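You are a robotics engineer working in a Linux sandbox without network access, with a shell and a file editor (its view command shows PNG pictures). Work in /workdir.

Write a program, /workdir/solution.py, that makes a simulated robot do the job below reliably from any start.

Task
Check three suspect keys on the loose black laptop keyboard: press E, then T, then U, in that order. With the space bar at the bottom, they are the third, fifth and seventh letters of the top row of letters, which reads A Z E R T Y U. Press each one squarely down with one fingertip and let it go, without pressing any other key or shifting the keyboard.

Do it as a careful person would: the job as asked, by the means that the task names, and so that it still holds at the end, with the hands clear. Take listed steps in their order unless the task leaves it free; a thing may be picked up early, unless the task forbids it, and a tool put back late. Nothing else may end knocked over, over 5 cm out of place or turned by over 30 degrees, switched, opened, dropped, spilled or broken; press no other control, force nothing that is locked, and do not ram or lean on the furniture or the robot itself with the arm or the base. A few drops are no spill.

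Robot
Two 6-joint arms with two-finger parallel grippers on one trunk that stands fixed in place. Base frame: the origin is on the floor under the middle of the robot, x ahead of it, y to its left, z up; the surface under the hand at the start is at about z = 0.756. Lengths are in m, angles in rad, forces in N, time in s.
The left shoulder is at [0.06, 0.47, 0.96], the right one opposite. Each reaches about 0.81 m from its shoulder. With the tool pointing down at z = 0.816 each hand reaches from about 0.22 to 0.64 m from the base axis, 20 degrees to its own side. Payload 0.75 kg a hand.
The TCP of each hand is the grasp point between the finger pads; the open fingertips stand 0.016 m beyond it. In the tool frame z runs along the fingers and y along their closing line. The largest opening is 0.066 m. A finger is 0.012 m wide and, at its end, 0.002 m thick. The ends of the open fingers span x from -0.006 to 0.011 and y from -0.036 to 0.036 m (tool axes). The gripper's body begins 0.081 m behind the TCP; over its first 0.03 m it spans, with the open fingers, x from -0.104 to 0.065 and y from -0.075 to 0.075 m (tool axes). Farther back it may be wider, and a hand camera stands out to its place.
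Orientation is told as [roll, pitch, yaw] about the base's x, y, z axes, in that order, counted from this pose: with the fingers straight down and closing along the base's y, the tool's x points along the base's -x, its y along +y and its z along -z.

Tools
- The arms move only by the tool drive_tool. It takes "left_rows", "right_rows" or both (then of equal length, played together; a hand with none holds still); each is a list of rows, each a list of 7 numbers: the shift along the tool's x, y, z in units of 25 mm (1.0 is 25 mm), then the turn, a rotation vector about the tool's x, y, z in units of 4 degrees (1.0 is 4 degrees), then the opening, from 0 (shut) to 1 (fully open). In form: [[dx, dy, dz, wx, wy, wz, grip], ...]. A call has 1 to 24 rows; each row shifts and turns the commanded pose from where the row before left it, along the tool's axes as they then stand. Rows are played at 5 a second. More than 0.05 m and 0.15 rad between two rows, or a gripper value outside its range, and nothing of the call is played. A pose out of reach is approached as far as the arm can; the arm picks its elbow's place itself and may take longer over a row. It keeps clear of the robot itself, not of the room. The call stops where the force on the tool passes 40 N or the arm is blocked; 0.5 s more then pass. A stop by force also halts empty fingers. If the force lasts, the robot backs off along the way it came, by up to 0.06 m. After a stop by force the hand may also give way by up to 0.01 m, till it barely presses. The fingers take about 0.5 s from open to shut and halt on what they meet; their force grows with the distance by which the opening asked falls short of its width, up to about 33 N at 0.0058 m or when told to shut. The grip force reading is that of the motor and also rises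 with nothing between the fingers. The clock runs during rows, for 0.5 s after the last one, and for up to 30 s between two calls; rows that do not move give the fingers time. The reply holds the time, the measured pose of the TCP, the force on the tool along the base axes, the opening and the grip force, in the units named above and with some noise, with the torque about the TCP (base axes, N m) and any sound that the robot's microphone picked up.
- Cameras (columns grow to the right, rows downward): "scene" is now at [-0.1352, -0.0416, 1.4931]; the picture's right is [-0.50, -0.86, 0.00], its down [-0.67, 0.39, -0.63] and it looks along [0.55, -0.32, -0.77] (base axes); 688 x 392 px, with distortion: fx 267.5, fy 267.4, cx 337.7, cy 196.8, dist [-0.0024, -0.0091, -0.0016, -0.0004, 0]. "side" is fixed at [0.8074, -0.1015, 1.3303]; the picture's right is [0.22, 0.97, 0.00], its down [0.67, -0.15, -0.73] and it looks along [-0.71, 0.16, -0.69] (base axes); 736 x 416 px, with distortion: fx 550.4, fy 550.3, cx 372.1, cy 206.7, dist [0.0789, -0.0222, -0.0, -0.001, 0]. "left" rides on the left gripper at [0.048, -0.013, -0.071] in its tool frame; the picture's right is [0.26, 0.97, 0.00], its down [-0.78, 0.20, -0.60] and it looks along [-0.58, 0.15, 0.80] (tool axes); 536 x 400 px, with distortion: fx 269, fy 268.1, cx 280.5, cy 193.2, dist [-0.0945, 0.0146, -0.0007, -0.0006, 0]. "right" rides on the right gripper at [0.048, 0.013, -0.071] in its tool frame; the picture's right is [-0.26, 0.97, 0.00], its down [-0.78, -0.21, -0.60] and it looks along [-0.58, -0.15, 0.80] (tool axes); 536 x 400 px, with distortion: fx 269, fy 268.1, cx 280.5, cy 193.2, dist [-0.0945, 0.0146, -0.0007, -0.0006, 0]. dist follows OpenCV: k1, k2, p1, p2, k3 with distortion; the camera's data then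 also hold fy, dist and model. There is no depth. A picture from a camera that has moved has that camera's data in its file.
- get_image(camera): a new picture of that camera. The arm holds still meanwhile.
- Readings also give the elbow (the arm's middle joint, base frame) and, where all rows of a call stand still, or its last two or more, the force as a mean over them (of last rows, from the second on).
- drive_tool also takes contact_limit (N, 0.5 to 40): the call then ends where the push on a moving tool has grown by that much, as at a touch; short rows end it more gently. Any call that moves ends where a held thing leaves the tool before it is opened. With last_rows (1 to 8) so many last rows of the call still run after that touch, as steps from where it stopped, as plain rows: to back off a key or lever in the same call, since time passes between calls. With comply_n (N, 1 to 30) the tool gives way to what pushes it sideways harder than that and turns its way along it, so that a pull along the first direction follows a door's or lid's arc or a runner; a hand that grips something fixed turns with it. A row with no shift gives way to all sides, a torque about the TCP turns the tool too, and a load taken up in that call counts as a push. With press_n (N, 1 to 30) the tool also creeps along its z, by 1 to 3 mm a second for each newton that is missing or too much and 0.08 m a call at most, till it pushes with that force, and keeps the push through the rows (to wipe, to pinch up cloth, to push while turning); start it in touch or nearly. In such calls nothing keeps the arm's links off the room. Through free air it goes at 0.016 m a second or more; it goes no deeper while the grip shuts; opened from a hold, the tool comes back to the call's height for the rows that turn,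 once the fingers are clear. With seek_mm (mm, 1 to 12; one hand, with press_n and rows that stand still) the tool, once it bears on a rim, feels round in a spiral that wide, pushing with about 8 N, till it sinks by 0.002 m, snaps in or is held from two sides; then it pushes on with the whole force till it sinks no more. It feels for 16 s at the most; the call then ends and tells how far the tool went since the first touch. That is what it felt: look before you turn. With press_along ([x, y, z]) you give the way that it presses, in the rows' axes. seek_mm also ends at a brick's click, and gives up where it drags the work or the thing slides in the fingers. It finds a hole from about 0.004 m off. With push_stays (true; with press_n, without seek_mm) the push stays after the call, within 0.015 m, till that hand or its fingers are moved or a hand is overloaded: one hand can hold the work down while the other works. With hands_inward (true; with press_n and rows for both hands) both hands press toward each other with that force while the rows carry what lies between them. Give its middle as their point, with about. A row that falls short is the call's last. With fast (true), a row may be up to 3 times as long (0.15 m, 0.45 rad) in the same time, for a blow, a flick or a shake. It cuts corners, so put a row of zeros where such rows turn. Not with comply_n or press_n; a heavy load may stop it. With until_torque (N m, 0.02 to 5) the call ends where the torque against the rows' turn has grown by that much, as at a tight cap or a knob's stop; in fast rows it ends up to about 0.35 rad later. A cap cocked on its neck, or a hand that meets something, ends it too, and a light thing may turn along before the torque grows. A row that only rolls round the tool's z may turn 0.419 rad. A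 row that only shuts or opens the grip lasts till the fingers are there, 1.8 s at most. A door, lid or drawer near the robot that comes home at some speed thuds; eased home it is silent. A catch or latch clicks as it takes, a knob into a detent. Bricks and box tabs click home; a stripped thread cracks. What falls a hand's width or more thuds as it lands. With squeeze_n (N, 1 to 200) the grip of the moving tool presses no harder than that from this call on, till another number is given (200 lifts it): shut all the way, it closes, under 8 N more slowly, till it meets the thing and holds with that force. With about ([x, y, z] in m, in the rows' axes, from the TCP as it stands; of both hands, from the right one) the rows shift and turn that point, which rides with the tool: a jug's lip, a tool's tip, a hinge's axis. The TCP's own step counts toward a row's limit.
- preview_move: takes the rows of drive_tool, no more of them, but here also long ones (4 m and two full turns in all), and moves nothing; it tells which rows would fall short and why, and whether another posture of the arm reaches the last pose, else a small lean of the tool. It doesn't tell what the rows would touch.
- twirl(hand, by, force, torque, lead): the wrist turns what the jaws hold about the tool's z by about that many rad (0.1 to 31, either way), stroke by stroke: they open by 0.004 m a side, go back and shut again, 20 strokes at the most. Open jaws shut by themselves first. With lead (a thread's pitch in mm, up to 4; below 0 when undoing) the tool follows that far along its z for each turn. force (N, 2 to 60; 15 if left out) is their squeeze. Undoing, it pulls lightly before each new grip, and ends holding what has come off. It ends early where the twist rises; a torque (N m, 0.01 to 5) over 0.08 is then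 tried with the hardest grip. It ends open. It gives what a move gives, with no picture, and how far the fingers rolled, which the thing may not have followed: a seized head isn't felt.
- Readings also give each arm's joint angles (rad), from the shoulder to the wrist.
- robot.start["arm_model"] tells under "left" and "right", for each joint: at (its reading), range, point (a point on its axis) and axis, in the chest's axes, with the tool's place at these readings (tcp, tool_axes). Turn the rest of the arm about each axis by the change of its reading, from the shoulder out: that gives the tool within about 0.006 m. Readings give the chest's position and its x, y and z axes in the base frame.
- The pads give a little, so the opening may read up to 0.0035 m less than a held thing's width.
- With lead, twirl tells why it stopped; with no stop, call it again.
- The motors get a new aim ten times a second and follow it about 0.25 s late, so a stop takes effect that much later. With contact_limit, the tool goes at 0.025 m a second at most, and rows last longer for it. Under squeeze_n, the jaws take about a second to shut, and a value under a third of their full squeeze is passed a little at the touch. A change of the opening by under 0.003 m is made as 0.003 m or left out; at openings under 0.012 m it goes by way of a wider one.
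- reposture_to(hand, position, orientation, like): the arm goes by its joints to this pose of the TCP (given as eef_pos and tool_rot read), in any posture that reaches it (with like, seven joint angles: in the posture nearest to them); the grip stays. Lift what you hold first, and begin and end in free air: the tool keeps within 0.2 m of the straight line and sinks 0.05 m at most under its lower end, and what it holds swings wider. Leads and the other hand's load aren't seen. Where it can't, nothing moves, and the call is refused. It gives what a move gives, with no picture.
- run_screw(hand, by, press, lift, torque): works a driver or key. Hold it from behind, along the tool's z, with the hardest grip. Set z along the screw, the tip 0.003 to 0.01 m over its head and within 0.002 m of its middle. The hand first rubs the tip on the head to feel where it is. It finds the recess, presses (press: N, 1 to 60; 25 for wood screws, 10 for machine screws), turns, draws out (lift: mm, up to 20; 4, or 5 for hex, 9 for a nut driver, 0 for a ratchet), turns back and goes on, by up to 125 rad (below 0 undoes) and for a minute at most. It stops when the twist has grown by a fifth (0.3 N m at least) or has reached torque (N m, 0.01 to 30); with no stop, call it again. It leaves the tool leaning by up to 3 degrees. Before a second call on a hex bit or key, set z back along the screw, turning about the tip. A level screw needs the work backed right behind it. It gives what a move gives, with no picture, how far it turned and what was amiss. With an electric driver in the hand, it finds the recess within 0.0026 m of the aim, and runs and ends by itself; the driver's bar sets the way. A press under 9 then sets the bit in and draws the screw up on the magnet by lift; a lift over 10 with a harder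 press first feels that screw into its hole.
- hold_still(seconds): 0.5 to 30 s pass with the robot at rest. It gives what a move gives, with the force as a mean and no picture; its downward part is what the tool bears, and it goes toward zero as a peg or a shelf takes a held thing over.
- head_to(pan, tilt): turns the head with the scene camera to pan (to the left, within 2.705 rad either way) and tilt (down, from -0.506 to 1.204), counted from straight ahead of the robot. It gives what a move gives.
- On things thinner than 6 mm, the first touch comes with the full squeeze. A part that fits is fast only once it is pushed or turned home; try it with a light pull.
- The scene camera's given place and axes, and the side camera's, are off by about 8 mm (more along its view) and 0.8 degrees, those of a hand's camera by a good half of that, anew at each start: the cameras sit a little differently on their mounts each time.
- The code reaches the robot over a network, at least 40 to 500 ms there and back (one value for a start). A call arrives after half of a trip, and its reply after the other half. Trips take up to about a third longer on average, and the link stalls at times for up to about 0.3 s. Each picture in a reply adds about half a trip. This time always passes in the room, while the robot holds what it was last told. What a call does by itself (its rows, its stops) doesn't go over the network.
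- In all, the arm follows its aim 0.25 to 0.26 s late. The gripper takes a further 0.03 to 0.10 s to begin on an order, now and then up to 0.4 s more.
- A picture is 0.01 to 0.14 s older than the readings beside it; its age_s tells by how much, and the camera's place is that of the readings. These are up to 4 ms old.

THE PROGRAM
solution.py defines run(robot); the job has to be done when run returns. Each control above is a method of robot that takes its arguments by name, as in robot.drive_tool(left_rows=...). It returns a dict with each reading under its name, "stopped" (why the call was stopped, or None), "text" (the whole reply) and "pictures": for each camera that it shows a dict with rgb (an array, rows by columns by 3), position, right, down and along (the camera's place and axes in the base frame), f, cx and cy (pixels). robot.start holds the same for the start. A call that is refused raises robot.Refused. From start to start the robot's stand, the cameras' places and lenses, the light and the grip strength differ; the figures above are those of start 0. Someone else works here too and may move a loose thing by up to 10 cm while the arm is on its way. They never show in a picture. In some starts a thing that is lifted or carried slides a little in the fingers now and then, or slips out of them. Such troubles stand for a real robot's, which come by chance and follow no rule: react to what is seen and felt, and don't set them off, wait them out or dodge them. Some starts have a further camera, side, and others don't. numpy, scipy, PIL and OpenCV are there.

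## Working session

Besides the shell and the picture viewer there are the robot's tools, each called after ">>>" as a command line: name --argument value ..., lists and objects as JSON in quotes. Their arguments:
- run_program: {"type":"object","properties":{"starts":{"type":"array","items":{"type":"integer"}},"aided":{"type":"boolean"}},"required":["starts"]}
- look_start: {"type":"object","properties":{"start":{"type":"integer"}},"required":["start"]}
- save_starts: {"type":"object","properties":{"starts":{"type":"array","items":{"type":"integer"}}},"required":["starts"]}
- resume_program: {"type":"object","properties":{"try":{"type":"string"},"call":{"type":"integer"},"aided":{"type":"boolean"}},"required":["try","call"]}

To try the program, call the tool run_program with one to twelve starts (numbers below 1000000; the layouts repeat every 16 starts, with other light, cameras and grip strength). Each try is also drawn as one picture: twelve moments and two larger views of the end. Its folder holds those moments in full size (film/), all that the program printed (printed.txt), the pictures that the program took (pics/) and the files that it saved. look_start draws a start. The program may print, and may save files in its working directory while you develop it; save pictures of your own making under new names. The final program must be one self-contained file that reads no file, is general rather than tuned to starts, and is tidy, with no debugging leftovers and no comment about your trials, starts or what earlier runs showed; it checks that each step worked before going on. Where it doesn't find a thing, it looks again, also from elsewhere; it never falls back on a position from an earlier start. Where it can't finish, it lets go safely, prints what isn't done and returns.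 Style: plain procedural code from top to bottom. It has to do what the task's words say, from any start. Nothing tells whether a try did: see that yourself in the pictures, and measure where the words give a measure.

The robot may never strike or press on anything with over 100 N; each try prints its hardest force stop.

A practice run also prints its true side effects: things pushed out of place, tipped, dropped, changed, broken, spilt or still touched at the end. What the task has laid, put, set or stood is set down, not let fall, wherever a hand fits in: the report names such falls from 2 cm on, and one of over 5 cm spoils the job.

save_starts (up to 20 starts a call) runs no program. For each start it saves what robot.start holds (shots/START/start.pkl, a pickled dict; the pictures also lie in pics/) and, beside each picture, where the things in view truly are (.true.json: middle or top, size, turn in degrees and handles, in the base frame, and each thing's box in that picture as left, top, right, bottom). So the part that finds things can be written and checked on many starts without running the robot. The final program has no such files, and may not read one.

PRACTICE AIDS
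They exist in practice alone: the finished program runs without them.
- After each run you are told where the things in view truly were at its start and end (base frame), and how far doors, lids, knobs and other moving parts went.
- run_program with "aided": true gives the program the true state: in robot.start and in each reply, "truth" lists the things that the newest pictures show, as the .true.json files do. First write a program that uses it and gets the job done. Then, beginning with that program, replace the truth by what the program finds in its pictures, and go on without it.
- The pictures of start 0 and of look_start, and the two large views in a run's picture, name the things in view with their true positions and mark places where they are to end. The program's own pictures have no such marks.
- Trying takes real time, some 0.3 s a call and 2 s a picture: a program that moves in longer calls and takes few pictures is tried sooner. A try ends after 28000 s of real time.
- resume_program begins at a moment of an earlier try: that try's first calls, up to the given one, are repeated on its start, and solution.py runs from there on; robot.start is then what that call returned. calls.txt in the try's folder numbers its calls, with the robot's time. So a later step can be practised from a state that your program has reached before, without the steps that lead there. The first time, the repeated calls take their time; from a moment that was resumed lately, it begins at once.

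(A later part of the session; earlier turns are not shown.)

```bash
cd /workdir && ls && ls work runs && cat work/build.sh && wc -l work/vision.py work/motion.py work/devtail.py && cat work/vision.py
```

```text
pics
runs
shots
solution.py
start0
work
runs:
002_start0
003_start6
004_start1
004_start10
004_start12
004_start3
004_start4
004_start9
005_start0
006_start0
007_start14
007_start3
007_start5
007_start9
008_start3
008_start9

work:
bench.pkl
bench.py
build.sh
c.png
d.png
devtail.py
fing.pkl
fing.py
fing2.py
fing3.pkl
fing3.py
jan.py
keys.pkl
keys.py
lib0.py
m_left_0.png
m_left_1.png
m_right_0.png
m_right_1.png
m_scene_0.png
m_scene_1.png
m_side_0.png
m_side_1.png
mont.py
motion.py
motion_old.py
ortho.py
poses6.pkl
spots.py
tl.py
tm.py
tm2.py
ts.py
tv.py
vision.py
#!/bin/bash
cd /workdir
if [ "$1" = dev ]; then cat work/vision.py work/motion.py work/devtail.py > solution.py; else cat work/vision.py work/motion.py > solution.py; fi
python3 -c "import solution"
  229 work/vision.py
  353 work/motion.py
   83 work/devtail.py
  665 total
"""Presses the E, T and U keys of a loose AZERTY keyboard with one fingertip.

The keyboard is found by laying its pattern of legends over the pictures. The hand's camera sees both the
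legends and the fingers, so it steers the fingertip onto each key. Lengths are in mm, angles in rad.
"""
import cv2
import numpy as np
from scipy.spatial import cKDTree
from scipy.spatial.transform import Rotation

SUSPECT_KEYS = "ETU"

# The keyboard's frame: origin on top of the E key, x along its row, y away from the space bar.
PITCH = 18.56
ROW = 18.85
LETTER_ROWS = (("AZERTYUIOP", -2.0, 0), ("QSDFGHJKLM", -1.75, -1), ("WXCVBN", -1.25, -2))
KEYS = {letter: np.array([(first + i) * PITCH, row * ROW, 0.0])
        for letters, first, row in LETTER_ROWS for i, letter in enumerate(letters)}
# The other legends, as (place along the row in key pitches, row).
OTHER_LEGENDS = (
    [(x, 0) for x in (-3.25, 8, 9, 10.4)] + [(x, -1) for x in (-3.13, 8.25, 9.25)]
    + [(x, -2) for x in (-3.37, -2.25, 9.63, 14.5)]
    + [(x, -3) for x in (-3.4, -2.28, -1.28, -0.28, 5.5, 6.5, 7.5, 8.5, 9.5, 10.5, 12, 13.5)]
    + [(x, row) for x in (11.5, 12.5, 13.5) for row in (-2, -1, 0, 1)]
    + [(4.75 + i, -1.86) for i in range(4)] + [(-3.5, 1.05)]
    + [(-2.5 + i, 1 + half) for i in range(12) for half in (-0.14, 0.14)]
    + [(-3.5 + i, 1.73) for i in range(19)])
LEGEND_OFFSET = np.array([-1.2, 1.3])
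LEGENDS = np.vstack([[key[:2] for key in KEYS.values()],
                     np.array(OTHER_LEGENDS) * [PITCH, ROW]]) + LEGEND_OFFSET
LEGEND_TREE = cKDTree(LEGENDS)
ROUGH_HEIGHT = 763.0  # of the keys, only for looks from afar

# The fingers, in the tool's frame.
TIP_DEPTH, TIP_NEAR, TIP_FAR, TIP_THICKNESS = 16.0, 8.7, -1.2, 2.0
OUTER_EDGE = np.array([0.2, 0.435, -1.0])
FAR_EDGE = np.array([-0.354, 0.098, -1.0])
FULL_OPENING = 66.0

# The arms.
UP = np.array([0.0, 0.0, 1.0])
TOOL_DOWN = np.diag([-1.0, 1.0, -1.0])
WRIST_TO_TCP = 200.0
WRIST_REACH = 565.0  # from the shoulder, with the elbow still well bent
SHOULDER_SLACK = 25.0  # at the fingertip
LEAST_LEAN, MOST_LEAN = 13, 48  # degrees
CLEAR_HEIGHT = ROUGH_HEIGHT + 150

# The way down to a key; heights are those of the fingertip over it.
PRESS_GRIP = 0.6
SURVEY = ((160, 50, 1.0), (125, 30, 0.3), (90, 10, PRESS_GRIP))  # height, shift to the camera's side, grip
HOVER = 60
STAGES = (35, 17, 8, 8, 8)
PRESS_STEP = 1.5
LIFT = 45


def frame(axes, place):
    result = np.eye(4)
    result[:3, :3] = axes
    result[:3, 3] = place
    return result


def turn(vector):
    return Rotation.from_rotvec(vector).as_matrix()


def unit(vectors):
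    return vectors / (np.linalg.norm(vectors, axis=-1, keepdims=True) + 1e-9)


def place_in(where, points):
    return np.asarray(points) @ where[:3, :3].T + where[:3, 3]


def camera_frame(picture):
    axes = np.column_stack([picture["right"], picture["down"], picture["along"]])
    return frame(Rotation.from_matrix(axes).as_matrix(), np.array(picture["position"]) * 1000)


def lens(picture):
    matrix = [[picture["f"], 0, picture["cx"]], [0, picture.get("fy", picture["f"]), picture["cy"]], [0, 0, 1]]
    return np.array(matrix, float), np.array(picture.get("dist", np.zeros(5)), float)


def project(picture, eye, points):
    """The pixels of points that lie before a camera at the frame eye."""
    local = (points - eye[:3, 3]) @ eye[:3, :3]
    x, y = local[..., 0] / local[..., 2], local[..., 1] / local[..., 2]
    matrix, (k1, k2, p1, p2, k3) = lens(picture)
    r2 = x * x + y * y
    gain = 1 + r2 * (k1 + r2 * (k2 + r2 * k3))
    bent = np.stack([x * gain + 2 * p1 * x * y + p2 * (r2 + 2 * x * x),
                     y * gain + 2 * p2 * x * y + p1 * (r2 + 2 * y * y)], axis=-1)
    return bent * matrix.diagonal()[:2] + matrix[:2, 2]


def top_view(picture, eye, middle, step, half):
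    """A square of the plane z = 0 in grey, as from straight above, and where the picture covers it."""
    offsets = (np.arange(-half, half + 1) * step).astype(np.float32)
    way = np.append(middle, 0) - eye[:3, 3]
    to_rays = eye[:3, :3].T @ np.column_stack([[step, 0, 0], [0, step, 0], way - [half * step, half * step, 0]])
    columns, rows = cv2.initUndistortRectifyMap(*lens(picture), np.linalg.inv(to_rays), np.eye(3),
                                                (len(offsets), len(offsets)), cv2.CV_32FC1)
    grey = cv2.cvtColor(picture["rgb"].astype(np.float32), cv2.COLOR_RGB2GRAY)
    x, y, z = way[0] + offsets, way[1] + offsets[:, None], way[2]
    ahead = x * eye[0, 2] + y * eye[1, 2] + z * eye[2, 2] > 0.49 * np.sqrt(x * x + y * y + z * z)
    inside = ahead & (columns > 0) & (columns < grey.shape[1] - 1) & (rows > 0) & (rows < grey.shape[0] - 1)
    return cv2.remap(grey, columns, rows, cv2.INTER_CUBIC, borderMode=cv2.BORDER_REPLICATE), inside


def find_spots(picture, eye):
    """Small light marks with an even, darker surround on the plane z = 0."""
    height = eye[2, 3]
    step = np.clip(0.35 * height / picture["f"], 0.5, 0.9)
    ahead = eye[:2, 2] / max(-eye[2, 2], 0.6)
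    middle, half = eye[:2, 3] + 0.8 * height * ahead, int(np.clip(1.6 * height, 100, 900) / step)
    view, inside = top_view(picture, eye, middle, step, half)
    light = np.log(np.maximum(cv2.GaussianBlur(view, (0, 0), 1.5), 0) + 12)
    marks = cv2.morphologyEx(light, cv2.MORPH_TOPHAT, cv2.getStructuringElement(cv2.MORPH_ELLIPSE, (13, 13)))
    rise = cv2.GaussianBlur(marks, (0, 0), 2.0)
    ring = cv2.dilate(rise, cv2.circle(np.zeros((19, 19), np.uint8), (9, 9), 9, 1))
    inside = cv2.erode(inside.astype(np.uint8), np.ones((11, 11)), borderValue=0) > 0
    peaks = inside & (rise == cv2.dilate(rise, np.ones((7, 7))))
    rows, columns = np.nonzero(peaks & (rise > 0.08) & (ring < 0.6 * rise))
    dy, dx = np.mgrid[-5:6, -5:6].reshape(2, -1)
    mass = np.maximum(rise[rows[:, None] + dy, columns[:, None] + dx] - 0.4 * rise[rows, columns, None], 0)
    mass /= mass.sum(axis=1, keepdims=True)
    places = middle + step * (np.column_stack([columns + mass @ dx, rows + mass @ dy]) - half)
    return np.column_stack([places, np.zeros(len(places))])


def cast(eye, rays):
    """Where rays, given in the camera's axes, meet the plane z = 0."""
    ways = rays @ eye[:3, :3].T
    return eye[:3, 3] - ways * eye[2, 3] / np.minimum(ways[:, 2:], -1e-6)


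def fit_legends(eye, rays, seed, radii):
    """Move the camera's frame till its rays meet the legends, within growing circles about seed."""
    eye, moved = eye.copy(), np.zeros(6)
    stiffness = np.array([0, 0, 1 / 25, 1 / 0.06, 1 / 0.06, 0]) ** 2 * 0.3 + 1e-6
    for radius, slack in radii:
        spots = cast(eye, rays)
        spots = spots[np.linalg.norm(spots[:, :2] - seed, axis=1) < radius]
        gap, nearest = LEGEND_TREE.query(spots[:, :2])
        weight = np.repeat(np.exp(-0.5 * (gap / slack) ** 2), 2)
        arm = spots - eye[:3, 3]
        slide = np.eye(3)[:2] - (arm[:, :2] / arm[:, 2:])[:, :, None] * [0, 0, 1]
        jacobian = np.concatenate([slide, np.cross(arm[:, None], slide)], axis=2).reshape(-1, 6)
        miss = (LEGENDS[nearest] - spots[:, :2]).ravel()
        change = np.linalg.solve(jacobian.T * weight @ jacobian + np.diag(stiffness),
                                 jacobian.T @ (weight * miss) - stiffness * moved)
        moved += change
        eye = frame(turn(change[3:]) @ eye[:3, :3], eye[:3, 3] + change[:3])
    return eye


def legends_met(eye, rays, slack):
    """For each legend, how well a ray meets it, from 0 to 1."""
    gap = cKDTree(cast(eye, rays)[:, :2]).query(LEGENDS)[0]
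    return np.exp(-0.5 * (gap / slack) ** 2)


def glyph(letter):
    """The letter's shape, on the grid that read_letters samples."""
    canvas = np.zeros((120, 120), np.uint8)
    cv2.putText(canvas, letter, (35, 85), cv2.FONT_HERSHEY_SIMPLEX, 2.0, 255, 8)
    x, y, width, height = cv2.boundingRect(canvas)
    shape = cv2.resize(canvas[y:y + height, x:x + width].astype(np.float32),
                       (min(round(28 * width / height), 26), 22 if letter in "MW" else 28))
    middle = cv2.moments(shape)
    shift = np.array([[1, 0, 28 - middle["m10"] / middle["m00"]], [0, 1, 28 - middle["m01"] / middle["m00"]]])
    return cv2.GaussianBlur(cv2.warpAffine(shape, shift, (57, 57)), (0, 0), 3)[::-2, ::2]


def pattern(image):
    return unit(image.ravel() - image.mean())


GLYPHS = np.array([pattern(glyph(letter)) for letter in KEYS])


def read_letters(picture, eye, rays):
    """How much more the marks on the letter keys look like their letters than like others."""
    spots = cast(eye, rays)[:, :2]
    gap, nearest = cKDTree(spots).query(LEGENDS[:len(KEYS)])
    total = 0.0
    for index in np.flatnonzero(gap < 1.5):
        likeness = GLYPHS @ pattern(top_view(picture, eye, spots[nearest[index]], 0.25, 14)[0])
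        total += likeness[index] - likeness.mean()
    return total


def candidates(picture, guess):
    """Ways to lay the legends over the picture, as (legends met, camera's frame), and the spots' rays."""
    spots = find_spots(picture, guess)
    if len(spots) < 8:
        return [], None
    rays = (spots - guess[:3, 3]) @ guess[:3, :3]
    tree = cKDTree(spots)
    pairs = tree.query_pairs(1.25 * PITCH, output_type="ndarray")
    starts = [(np.inf, guess, cast(guess, np.array([[0, 0, 1]]))[0, :2])]
    for i, j in np.vstack([pairs, pairs[:, ::-1]]):
        gap, before = tree.query(2 * spots[i] - spots[j])
        along = (spots[j] - spots[before]) / 2
        if gap > 2.5 or np.linalg.norm(along) < 0.8 * PITCH:
            continue
        scale = PITCH / np.linalg.norm(along)
        axes = turn([0, 0, -np.arctan2(along[1], along[0])])
        near = ((spots[tree.query_ball_point(spots[i], 55)] - spots[i]) @ axes.T * scale)[:, :2]
        gaps = LEGEND_TREE.query(LEGENDS[:len(KEYS), None] + near)[0]
        scores = np.exp(-0.5 * (gaps / 2) ** 2).sum(axis=1) - 0.3 * len(near)
        above = axes @ (guess[:3, 3] - spots[i]) * scale
        starts += [(scores[k], frame(axes @ guess[:3, :3], above + [*LEGENDS[k], 0]), LEGENDS[k])
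                   for k in np.argsort(-scores)[:10]]
    starts.sort(key=lambda start: -start[0])
    slack = np.clip(0.6 * guess[2, 3] / picture["f"], 0.9, 1.6)
    found = []
    for _, eye, seed in starts[:120]:
        eye = fit_legends(eye, rays, seed, ((55, 2.5), (55, 2)))
        if any(np.linalg.norm(cast(other, (np.array([[*seed, 0]]) - eye[:3, 3]) @ eye[:3, :3])[0, :2] - seed) < 4
               and other[:3, 0] @ eye[:3, 0] > 0.98 for _, other in found):
            continue
        eye = fit_legends(eye, rays, seed, ((90, 2), (150, 2), (400, 2), (400, slack), (400, slack)))
        found.append((legends_met(eye, rays, slack).sum(), eye))
    found.sort(key=lambda fit: -fit[0])
    return found, rays
```

```bash
cd /workdir && cat work/motion.py && cat work/devtail.py
```

```text
def glimpse(picture):
    """The keyboard's rough frame from a picture taken from afar, or None."""
    camera = camera_frame(picture)
    fits, _ = candidates(picture, frame(camera[:3, :3], camera[:3, 3] - ROUGH_HEIGHT * UP))
    if not fits or fits[0][0] < 20:
        return None
    eye = fits[0][1]
    board = camera @ np.linalg.inv(eye)
    ray = board[:3, 3] - camera[:3, 3]
    return levelled(frame(board[:3, :3], camera[:3, 3] + ray * (ROUGH_HEIGHT - camera[2, 3]) / ray[2]))


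def levelled(board):
    return frame(turn([0, 0, np.arctan2(board[1, 0], board[0, 0])]), board[:3, 3])


def locate(picture, guess):
    """A hand camera's frame relative to the keyboard, or None where the letters leave a doubt."""
    fits, rays = candidates(picture, guess)
    rated = []
    for met, eye in fits[:8]:
        letters = read_letters(picture, eye, rays)
        expected = np.linalg.norm(eye[:2, 3] - guess[:2, 3]) < 4
        rated.append((met + 3 * letters + 2 * expected, met >= 10 and letters + 0.5 * expected > 0.7, eye))
    if not rated:
        return None
    merit, legible, eye = max(rated, key=lambda fit: fit[0])
    rivals = [fit[0] for fit in rated if np.linalg.norm(fit[2][:2, 3] - eye[:2, 3]) > 6]
    return eye if legible and merit - max(rivals, default=0) > 2.5 else None


def finger_outline(width):
    """Points on the outlines of the two fingers, in the tool's frame, and the outline's way at each."""
    lengths = np.linspace(1.5, 27, 16)[:, None]
    across = np.linspace(TIP_NEAR - 1, TIP_FAR + 1, 6)[:, None]
    points = np.vstack([[TIP_NEAR, TIP_THICKNESS, TIP_DEPTH] + lengths * OUTER_EDGE,
                        [0, 0, TIP_DEPTH] + across * [1, 0, 0],
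                        [TIP_FAR, 0, TIP_DEPTH] + lengths * FAR_EDGE]) + [0, width / 2, 0]
    ways = np.repeat([OUTER_EDGE, [1, 0, 0], FAR_EDGE], [16, 6, 16], axis=0)
    mirror = [1, -1, 1]
    return np.vstack([points, points * mirror]), np.vstack([ways, ways * mirror])


def outline_strength(picture, width, mount, shifts, blur):
    """For each shift of the camera on its mount, how clearly the colour changes across the fingers' outlines."""
    points, ways = finger_outline(width)
    tangent = project(picture, mount, points + 0.1 * ways) - project(picture, mount, points)
    normal = unit(tangent[:, ::-1] * [-1, 1]) * 1.4 * blur
    pixels = project(picture, mount, points - shifts[:, None])
    image = np.sqrt(cv2.GaussianBlur(picture["rgb"].astype(np.float32), (0, 0), blur) + 10)
    one, other = (cv2.remap(image, (pixels + side * normal).astype(np.float32), None, cv2.INTER_LINEAR,
                            borderMode=cv2.BORDER_REPLICATE) for side in (1, -1))
    return np.tanh(np.linalg.norm(one - other, axis=2) / 2).mean(axis=1)


def find_mount(arm):
    """Where the hand's camera truly sits in the tool's frame, going by the fingers in its pictures."""
    nominal, best = arm["nominal"], np.zeros(3)
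    for span, step, blur in ((12, 1.0, 1.5), (1.5, 0.25, 0.7)):
        ticks = np.arange(-span, span + step / 2, step)
        shifts = best + np.stack(np.meshgrid(ticks, ticks, ticks), axis=-1).reshape(-1, 3)
        strength = np.mean([outline_strength(picture, width, nominal, shifts, blur)
                            for picture, width in arm["shots"]], axis=0)
        best = shifts[np.argmax(strength - 0.0005 * (shifts ** 2).sum(axis=1))]
    return frame(nominal[:3, :3], nominal[:3, 3] + best)


def listen(arm, reply):
    arm["clicked"] = arm["clicked"] or "click" in str(reply.get("heard"))


def take_readings(arm, reply):
    hand = arm["hand"]
    axes = Rotation.from_euler("xyz", reply[hand + "_tool_rot"]).as_matrix() @ TOOL_DOWN
    arm["tool"] = frame(axes, np.array(reply[hand + "_eef_pos"]) * 1000)
    arm["width"] = reply[hand + "_gripper_width"] * 1000
    listen(arm, reply)


def make_arm(start, hand):
    shoulder = (np.array(start["chest position"])
                + start["arm_model"][hand]["point"][1] @ np.array(start["chest axes"])) * 1000
    arm = {"hand": hand, "side": 1 if hand == "left" else -1, "shoulder": shoulder, "grip": 1.0,
           "at_work": False, "clicked": False}
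    take_readings(arm, start)
    picture = start["pictures"][hand]
    arm["mount"] = arm["nominal"] = np.linalg.inv(arm["tool"]) @ camera_frame(picture)
    arm["shots"] = [(picture, arm["width"])]
    return arm


def fingertips(arm, width):
    """The fingertips in the tool's frame: the pressing one, which is nearer to the shoulder, then the idle one."""
    half = arm["side"] * (width + TIP_THICKNESS) / 2
    return np.array([[(TIP_NEAR + TIP_FAR) / 2, y, TIP_DEPTH] for y in (half, -half)])


def drive(robot, arm, poses):
    """Take the hand from where it reads through these poses, one row for each, unless it is stopped."""
    rows = []
    for before, after in zip([arm["tool"]] + poses, poses):
        step = np.linalg.inv(before) @ after
        twist = Rotation.from_matrix(step[:3, :3]).as_rotvec()
        rows.append([*(step[:3, 3] / 25).tolist(), *(np.degrees(twist) / 4).tolist(), arm["grip"]])
    for first in range(0, len(rows), 24):
        reply = robot.drive_tool(**{arm["hand"] + "_rows": rows[first:first + 24]})
        take_readings(arm, reply)
        if reply["stopped"]:
            return False
    return True


def travel(robot, arm, goal):
    """A straight move through free air. The joints' friction can read as a force, so one stop is forgiven."""
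    for _ in range(2):
        begin = arm["tool"]
        shift = goal[:3, 3] - begin[:3, 3]
        twist = Rotation.from_matrix(goal[:3, :3] @ begin[:3, :3].T).as_rotvec()
        count = int(np.ceil(max(4, np.linalg.norm(shift) / 22, np.linalg.norm(twist) / 0.08)))
        parts = 0.5 - 0.5 * np.cos(np.linspace(0, np.pi, count + 1)[1:])
        poses = [frame(turn(part * twist) @ begin[:3, :3], begin[:3, 3] + part * shift) for part in parts]
        if drive(robot, arm, poses) and np.linalg.norm(arm["tool"][:3, 3] - goal[:3, 3]) < 60:
            return
    raise RuntimeError(f"the {arm['hand']} arm did not get where it was sent")


def hinges(arm, pose):
    """For wrist, shoulder and waist: a point on the axis, and the turn that takes the fingertip 1 mm on."""
    tip = place_in(pose, fingertips(arm, arm["width"])[0])
    wrist = place_in(pose, [0, 0, -WRIST_TO_TCP])
    pitch = np.cross(UP, wrist - arm["shoulder"])
    return [(point, axis / np.linalg.norm(np.cross(axis, tip - point)))
            for point, axis in ((wrist, pitch), (arm["shoulder"], pitch), (arm["shoulder"], UP))]


def swung(arm, pose, distances):
    """The pose after wrist, shoulder and waist have taken the fingertip these distances in, down and left."""
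    for (point, rate), distance in zip(hinges(arm, pose), distances):
        axes = turn(distance * rate)
        pose = frame(axes, point - axes @ point) @ pose
    return pose


def swing(robot, arm, distances, pace=5):
    """Near the keys only these three joints are used: the others would lag and add their own scatter."""
    parts = np.linspace(0, 1, int(np.abs(distances).max() / pace) + 2)[1:]
    drive(robot, arm, [swung(arm, arm["tool"], part * np.array(distances)) for part in parts])


def lift(robot, arm, rise):
    """Raise the hand with the shoulder alone. It sticks at first, and any other joint would drag the finger."""
    goal = arm["tool"][2, 3] + rise
    for _ in range(5):
        swing(robot, arm, [0, arm["tool"][2, 3] - goal - SHOULDER_SLACK, 0], pace=15)
        if arm["tool"][2, 3] > goal - 10:
            return
    raise RuntimeError(f"the {arm['hand']} arm does not rise")


def park(robot, arm):
    """Take the hand up and back toward its shoulder, clear of the table and of the other arm."""
    arm["at_work"] = False
    if arm["tool"][2, 3] < CLEAR_HEIGHT:
        lift(robot, arm, CLEAR_HEIGHT - arm["tool"][2, 3])
    goal = frame(TOOL_DOWN, arm["shoulder"] * [1, 0.7, 1] + [240, 0, 70])
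    if np.linalg.norm(arm["tool"][:3, 3] - goal[:3, 3]) > 60:
        travel(robot, arm, goal)


def search(robot, arms):
    """Look for the keyboard anew, with the arms out of the way: as the cameras stand, then from other places."""
    for arm in arms:
        park(robot, arm)
    views = [(camera, None) for camera in ("scene", "side") if camera in robot.start["pictures"]]
    for camera, pan in views + [("scene", pan) for pan in (0, 0.6, -0.6, 1.2, -1.2)]:
        if pan is not None:
            robot.head_to(pan=pan, tilt=0.9)
        board = glimpse(robot.get_image(camera=camera)["pictures"][camera])
        if board is not None:
            return board
    for arm in arms:
        for bearing in np.array([-0.8, -0.2, 0.4]) * arm["side"]:
            axes = turn([0, 0, bearing])
            travel(robot, arm, frame(axes @ TOOL_DOWN, arm["shoulder"] + axes @ [420, 0, 20]))
            board = glimpse(robot.get_image(camera=arm["hand"])["pictures"][arm["hand"]])
            if board is not None:
                return board
        park(robot, arm)
    raise RuntimeError("the keyboard was not found")


def pose_over(arm, board, letter, height):
    """The pose with the pressing fingertip over the key, and its lean in degrees.

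    The hand leans away from the shoulder, which keeps the idle finger off the keys and gives reach.
    """
    point, up = place_in(board, KEYS[letter] + height * UP), board[:3, 2]
    sideways = unit(np.cross(point - arm["shoulder"], up))
    tip = fingertips(arm, PRESS_GRIP * FULL_OPENING)[0]
    for lean in range(LEAST_LEAN, MOST_LEAN + 2):
        along = turn(np.radians(lean) * sideways) @ -up
        across = arm["side"] * sideways
        axes = np.column_stack([across, np.cross(along, across), along])
        pose = frame(axes, point - axes @ tip)
        reach = np.linalg.norm(place_in(pose, [0, 0, -WRIST_TO_TCP]) - arm["shoulder"])
        if reach < WRIST_REACH + lean - LEAST_LEAN:
            break
    return pose, lean


def choose_arm(arms, board, letter):
    """The arm that can press the key most squarely; the one at work goes on if it is nearly as good."""
    leans = [pose_over(arm, board, letter, 0)[1] for arm in arms]
    if min(leans) > MOST_LEAN:
        raise RuntimeError(f"the {letter} key is out of reach")
    return arms[np.argmin([lean - 6 * (arm["at_work"] and lean <= MOST_LEAN) for arm, lean in zip(arms, leans)])]


def hand_picture(robot, arm):
    reply = robot.get_image(camera=arm["hand"])
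    listen(arm, reply)
    return reply["pictures"][arm["hand"]]


def sight(arm, picture, board):
    """The keyboard's frame as the hand's camera sees it, in the terms of this arm's readings, or None."""
    camera = camera_frame(picture) @ np.linalg.inv(arm["nominal"]) @ arm["mount"]
    eye = locate(picture, np.linalg.inv(board) @ camera)
    return None if eye is None else camera @ np.linalg.inv(eye)


def tips_from_key(arm, board, letter):
    """Where the two fingertips are from the middle of the key's top, in the keyboard's axes."""
    return place_in(np.linalg.inv(board) @ arm["tool"], fingertips(arm, arm["width"])) - KEYS[letter]


def survey(robot, arm, board, letter):
    """Come in from above, measuring fingers and keyboard. Gives the keyboard's frame, or None if it is lost."""
    for height, back, grip in SURVEY:
        arm["grip"] = grip
        pose = pose_over(arm, board, letter, height)[0]
        travel(robot, arm, pose @ frame(np.eye(3), [back, 0, 0]))
        picture = hand_picture(robot, arm)
        arm["shots"].append((picture, arm["width"]))
        arm["mount"] = find_mount(arm)
        board = sight(arm, picture, board)
        if board is None:
            return None
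    arm["at_work"] = True
    return board


def way_to_key(arm, board, letter):
    """How far wrist, shoulder and waist each have to take the fingertip to the middle of the key's top."""
    tip = place_in(arm["tool"], fingertips(arm, arm["width"])[0])
    ways = np.column_stack([np.cross(rate, tip - point) for point, rate in hinges(arm, arm["tool"])])
    return np.linalg.solve(ways, place_in(board, KEYS[letter]) - tip)


def settle(robot, arm, board, letter, height):
    """By the arm's readings, come to where the shoulder alone has this far to go. It never goes back up."""
    for _ in range(10):
        inward, down, left = way_to_key(arm, board, letter)
        if arm["clicked"] or (np.hypot(inward, left) < 0.6 + 0.06 * height and down < 1 + 1.15 * height):
            return
        swing(robot, arm, [inward, max(down - height, 0), left])


def line_up(robot, arm, board, letter):
    """Go down in stages, looking after each. Gives the keyboard's frame, or None, and whether to press."""
    travel(robot, arm, swung(arm, pose_over(arm, board, letter, 0)[0], [0, -HOVER, 0]))
    for height in STAGES:
        settle(robot, arm, board, letter, height)
        if arm["clicked"]:
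            return board, True
        before, board = board, sight(arm, hand_picture(robot, arm), board)
        if board is None:
            return None, False
        if np.linalg.norm(place_in(board, KEYS[letter]) - place_in(before, KEYS[letter])) > 3 + 0.2 * height:
            return board, False
        inward, _, left = way_to_key(arm, board, letter)
        if height == STAGES[-1] and np.hypot(inward, left) < 1.6:
            tip, idle = tips_from_key(arm, board, letter)
            return board, idle[2] - tip[2] > 5
    return board, False


def push(robot, arm, board, letter):
    """Lower the shoulder in small steps till the key clicks, and one step more to take it to its stop."""
    for _ in range(int((way_to_key(arm, board, letter)[1] + 10) / PRESS_STEP)):
        inward, _, left = way_to_key(arm, board, letter)
        last = arm["clicked"]
        if np.hypot(inward, left) < 3.5:
            swing(robot, arm, [0, PRESS_STEP, 0])
        if last:
            return


def try_key(robot, arm, board, letter):
    """One go at the key, ending with the finger lifted. Gives the keyboard's frame and whether it went down."""
    arm["clicked"] = False
    board, ready = line_up(robot, arm, board, letter)
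    if not ready:
        lift(robot, arm, LIFT)
        return board, False
    push(robot, arm, board, letter)
    picture, held = hand_picture(robot, arm), dict(arm)
    lift(robot, arm, LIFT)
    seen = sight(held, picture, board)
    board = board if seen is None else seen
    tip = tips_from_key(held, board, letter)[0]
    went_down = tip[2] < (4 if arm["clicked"] else -0.8)
    if went_down and np.abs(tip[:2]).max() > 6:
        raise RuntimeError(f"the fingertip came down beside the {letter} key")
    return board, went_down


def check_key(robot, arms, board, letter):
    """Press one key and let it go. Gives the keyboard's frame as last seen."""
    for _ in range(12):
        if board is None:
            board = search(robot, arms)
        arm = choose_arm(arms, board, letter)
        if not arm["at_work"]:
            park(robot, next(other for other in arms if other is not arm))
            board = survey(robot, arm, levelled(board), letter)
            continue
        board, went_down = try_key(robot, arm, board, letter)
        if went_down:
            print(f"{letter} pressed and let go")
            return board
    raise RuntimeError(f"the fingertip could not be brought down on the {letter} key")


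def run(robot):
    arms = [make_arm(robot.start, hand) for hand in ("left", "right")]
    pictures = robot.start["pictures"]
    glimpses = (glimpse(pictures[camera]) for camera in ("scene", "side", "left", "right") if camera in pictures)
    board = next((board for board in glimpses if board is not None), None)
    to_do = list(SUSPECT_KEYS)
    try:
        while to_do:
            board = check_key(robot, arms, board, to_do[0])
            to_do.pop(0)
    except (RuntimeError, robot.Refused) as trouble:
        print(f"Not done: {', '.join(to_do)}, because {trouble}")
    for arm in arms:
        try:
            park(robot, arm)
        except (RuntimeError, robot.Refused) as trouble:
            print(f"Not done: taking the {arm['hand']} hand clear, because {trouble}")


_run, _locate, _sight, _swing, _find_mount, _glimpse = run, locate, sight, swing, find_mount, glimpse
_hover, _line_up, _lift = pose_over, line_up, lift
_S = {}
def locate(picture, guess):
    global candidates
    real = candidates
    got = real(picture, guess)
    candidates = lambda p, g: got
    try:
        eye = _locate(picture, guess)
    finally:
        candidates = real
    _S["fits"] = " ".join("%.0f/%.1f" % (m, read_letters(picture, e, got[1])) for m, e in got[0][:3])
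    return eye
def glimpse(picture):
    b = _glimpse(picture)
    print("glimpse", None if b is None else (b[:3, 3], round(float(np.degrees(np.arctan2(b[1, 0], b[0, 0]))))))
    return b
def sight(arm, picture, board):
    b = _sight(arm, picture, board)
    if b is None:
        print("SEE none", _S["fits"]); _S["last"] = None
    else:
        t = tips_from_key(arm, b, _S["letter"])
        tool = np.linalg.inv(b) @ arm["tool"]
        _S["last"] = "tip %s lean %.0f" % (t[0], np.degrees(np.arccos(-tool[2, 2])))
        print("  SEE", arm["hand"], _S["letter"], "tip", t[0], "way", way_to_key(arm, b, _S["letter"]), "idle %.1f lean %.1f" % (t[1][2] - t[0][2], np.degrees(np.arccos(-tool[2, 2]))), "E at", b[:3, 3],
              "rot", np.degrees(Rotation.from_matrix(b[:3, :3]).as_euler("ZYX")), "fits", _S["fits"])
    return b
def pose_over(arm, board, letter, height):
    _S["letter"] = letter
    return _hover(arm, board, letter, height)
def find_mount(arm):
    m = _find_mount(arm)
    print("  mount", (m - arm["nominal"])[:3, 3], [round(float(outline_strength(p, w, m, np.zeros((1, 3)), 0.7)[0]), 2) for p, w in arm["shots"]])
    return m
def swing(robot, arm, distances, pace=5):
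    tip = fingertips(arm, arm["width"])[0]
    a = place_in(arm["tool"], tip)
    ways = np.column_stack([np.cross(rate, a - point) for point, rate in hinges(arm, arm["tool"])])
    _swing(robot, arm, distances, pace)
    print("      swing", np.array(distances, float), "went", np.linalg.solve(ways, place_in(arm["tool"], tip) - a), "F %.0f" % _S["F"], "CLICK" * arm["clicked"])
def lift(robot, arm, rise):
    a = arm["tool"][:3, 3]
    _lift(robot, arm, rise)
    print("    lift", rise, "went", arm["tool"][:3, 3] - a)
_try_key = try_key
def try_key(robot, arm, board, letter):
    b, down = _try_key(robot, arm, board, letter)
    print("try", letter, arm["hand"], "down" if down else "NOT DOWN", _S.get("last"))
    return b, down
def run(robot):
    import pickle
    np.set_printoptions(precision=1, suppress=True, linewidth=200, floatmode="fixed")
    log = [("start", {}, robot.start)]
    class Spy:
        start = robot.start
        Refused = robot.Refused
        def __getattr__(self, name):
            def call(**k):
                r = getattr(robot, name)(**k); log.append((name, k, r))
                if "left_wrist_force" in r:
                    _S["F"] = max(np.linalg.norm(r[h + "_wrist_force"]) for h in ("left", "right") if h + "_rows" in k or name != "drive_tool")
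                    _S["Fmax"] = max(_S.get("Fmax", 0), _S["F"]); _S["clock"] = r["clock"]
                if r.get("heard"): _S.setdefault("heard", []).append(r["heard"])
                if r.get("stopped"): print("STOPPED", r["stopped"])
                return r
            return call
    out = []
    import builtins
    real = builtins.print
    def quiet(*a):
        out.append(" ".join(str(x) for x in a))
        if not out[-1].startswith((" ", "glimpse")) and "let go" not in out[-1]: real(out[-1])
    globals()["print"] = quiet
    try:
        _run(Spy())
    finally:
        print("heard", _S.get("heard"), "Fmax %.0f" % _S.get("Fmax", 0), "clock", _S.get("clock"), "calls", len(log))
        open("trace.txt", "w").write("\n".join(out) + "\n")
        pickle.dump(log, open("log.pkl", "wb"))
```

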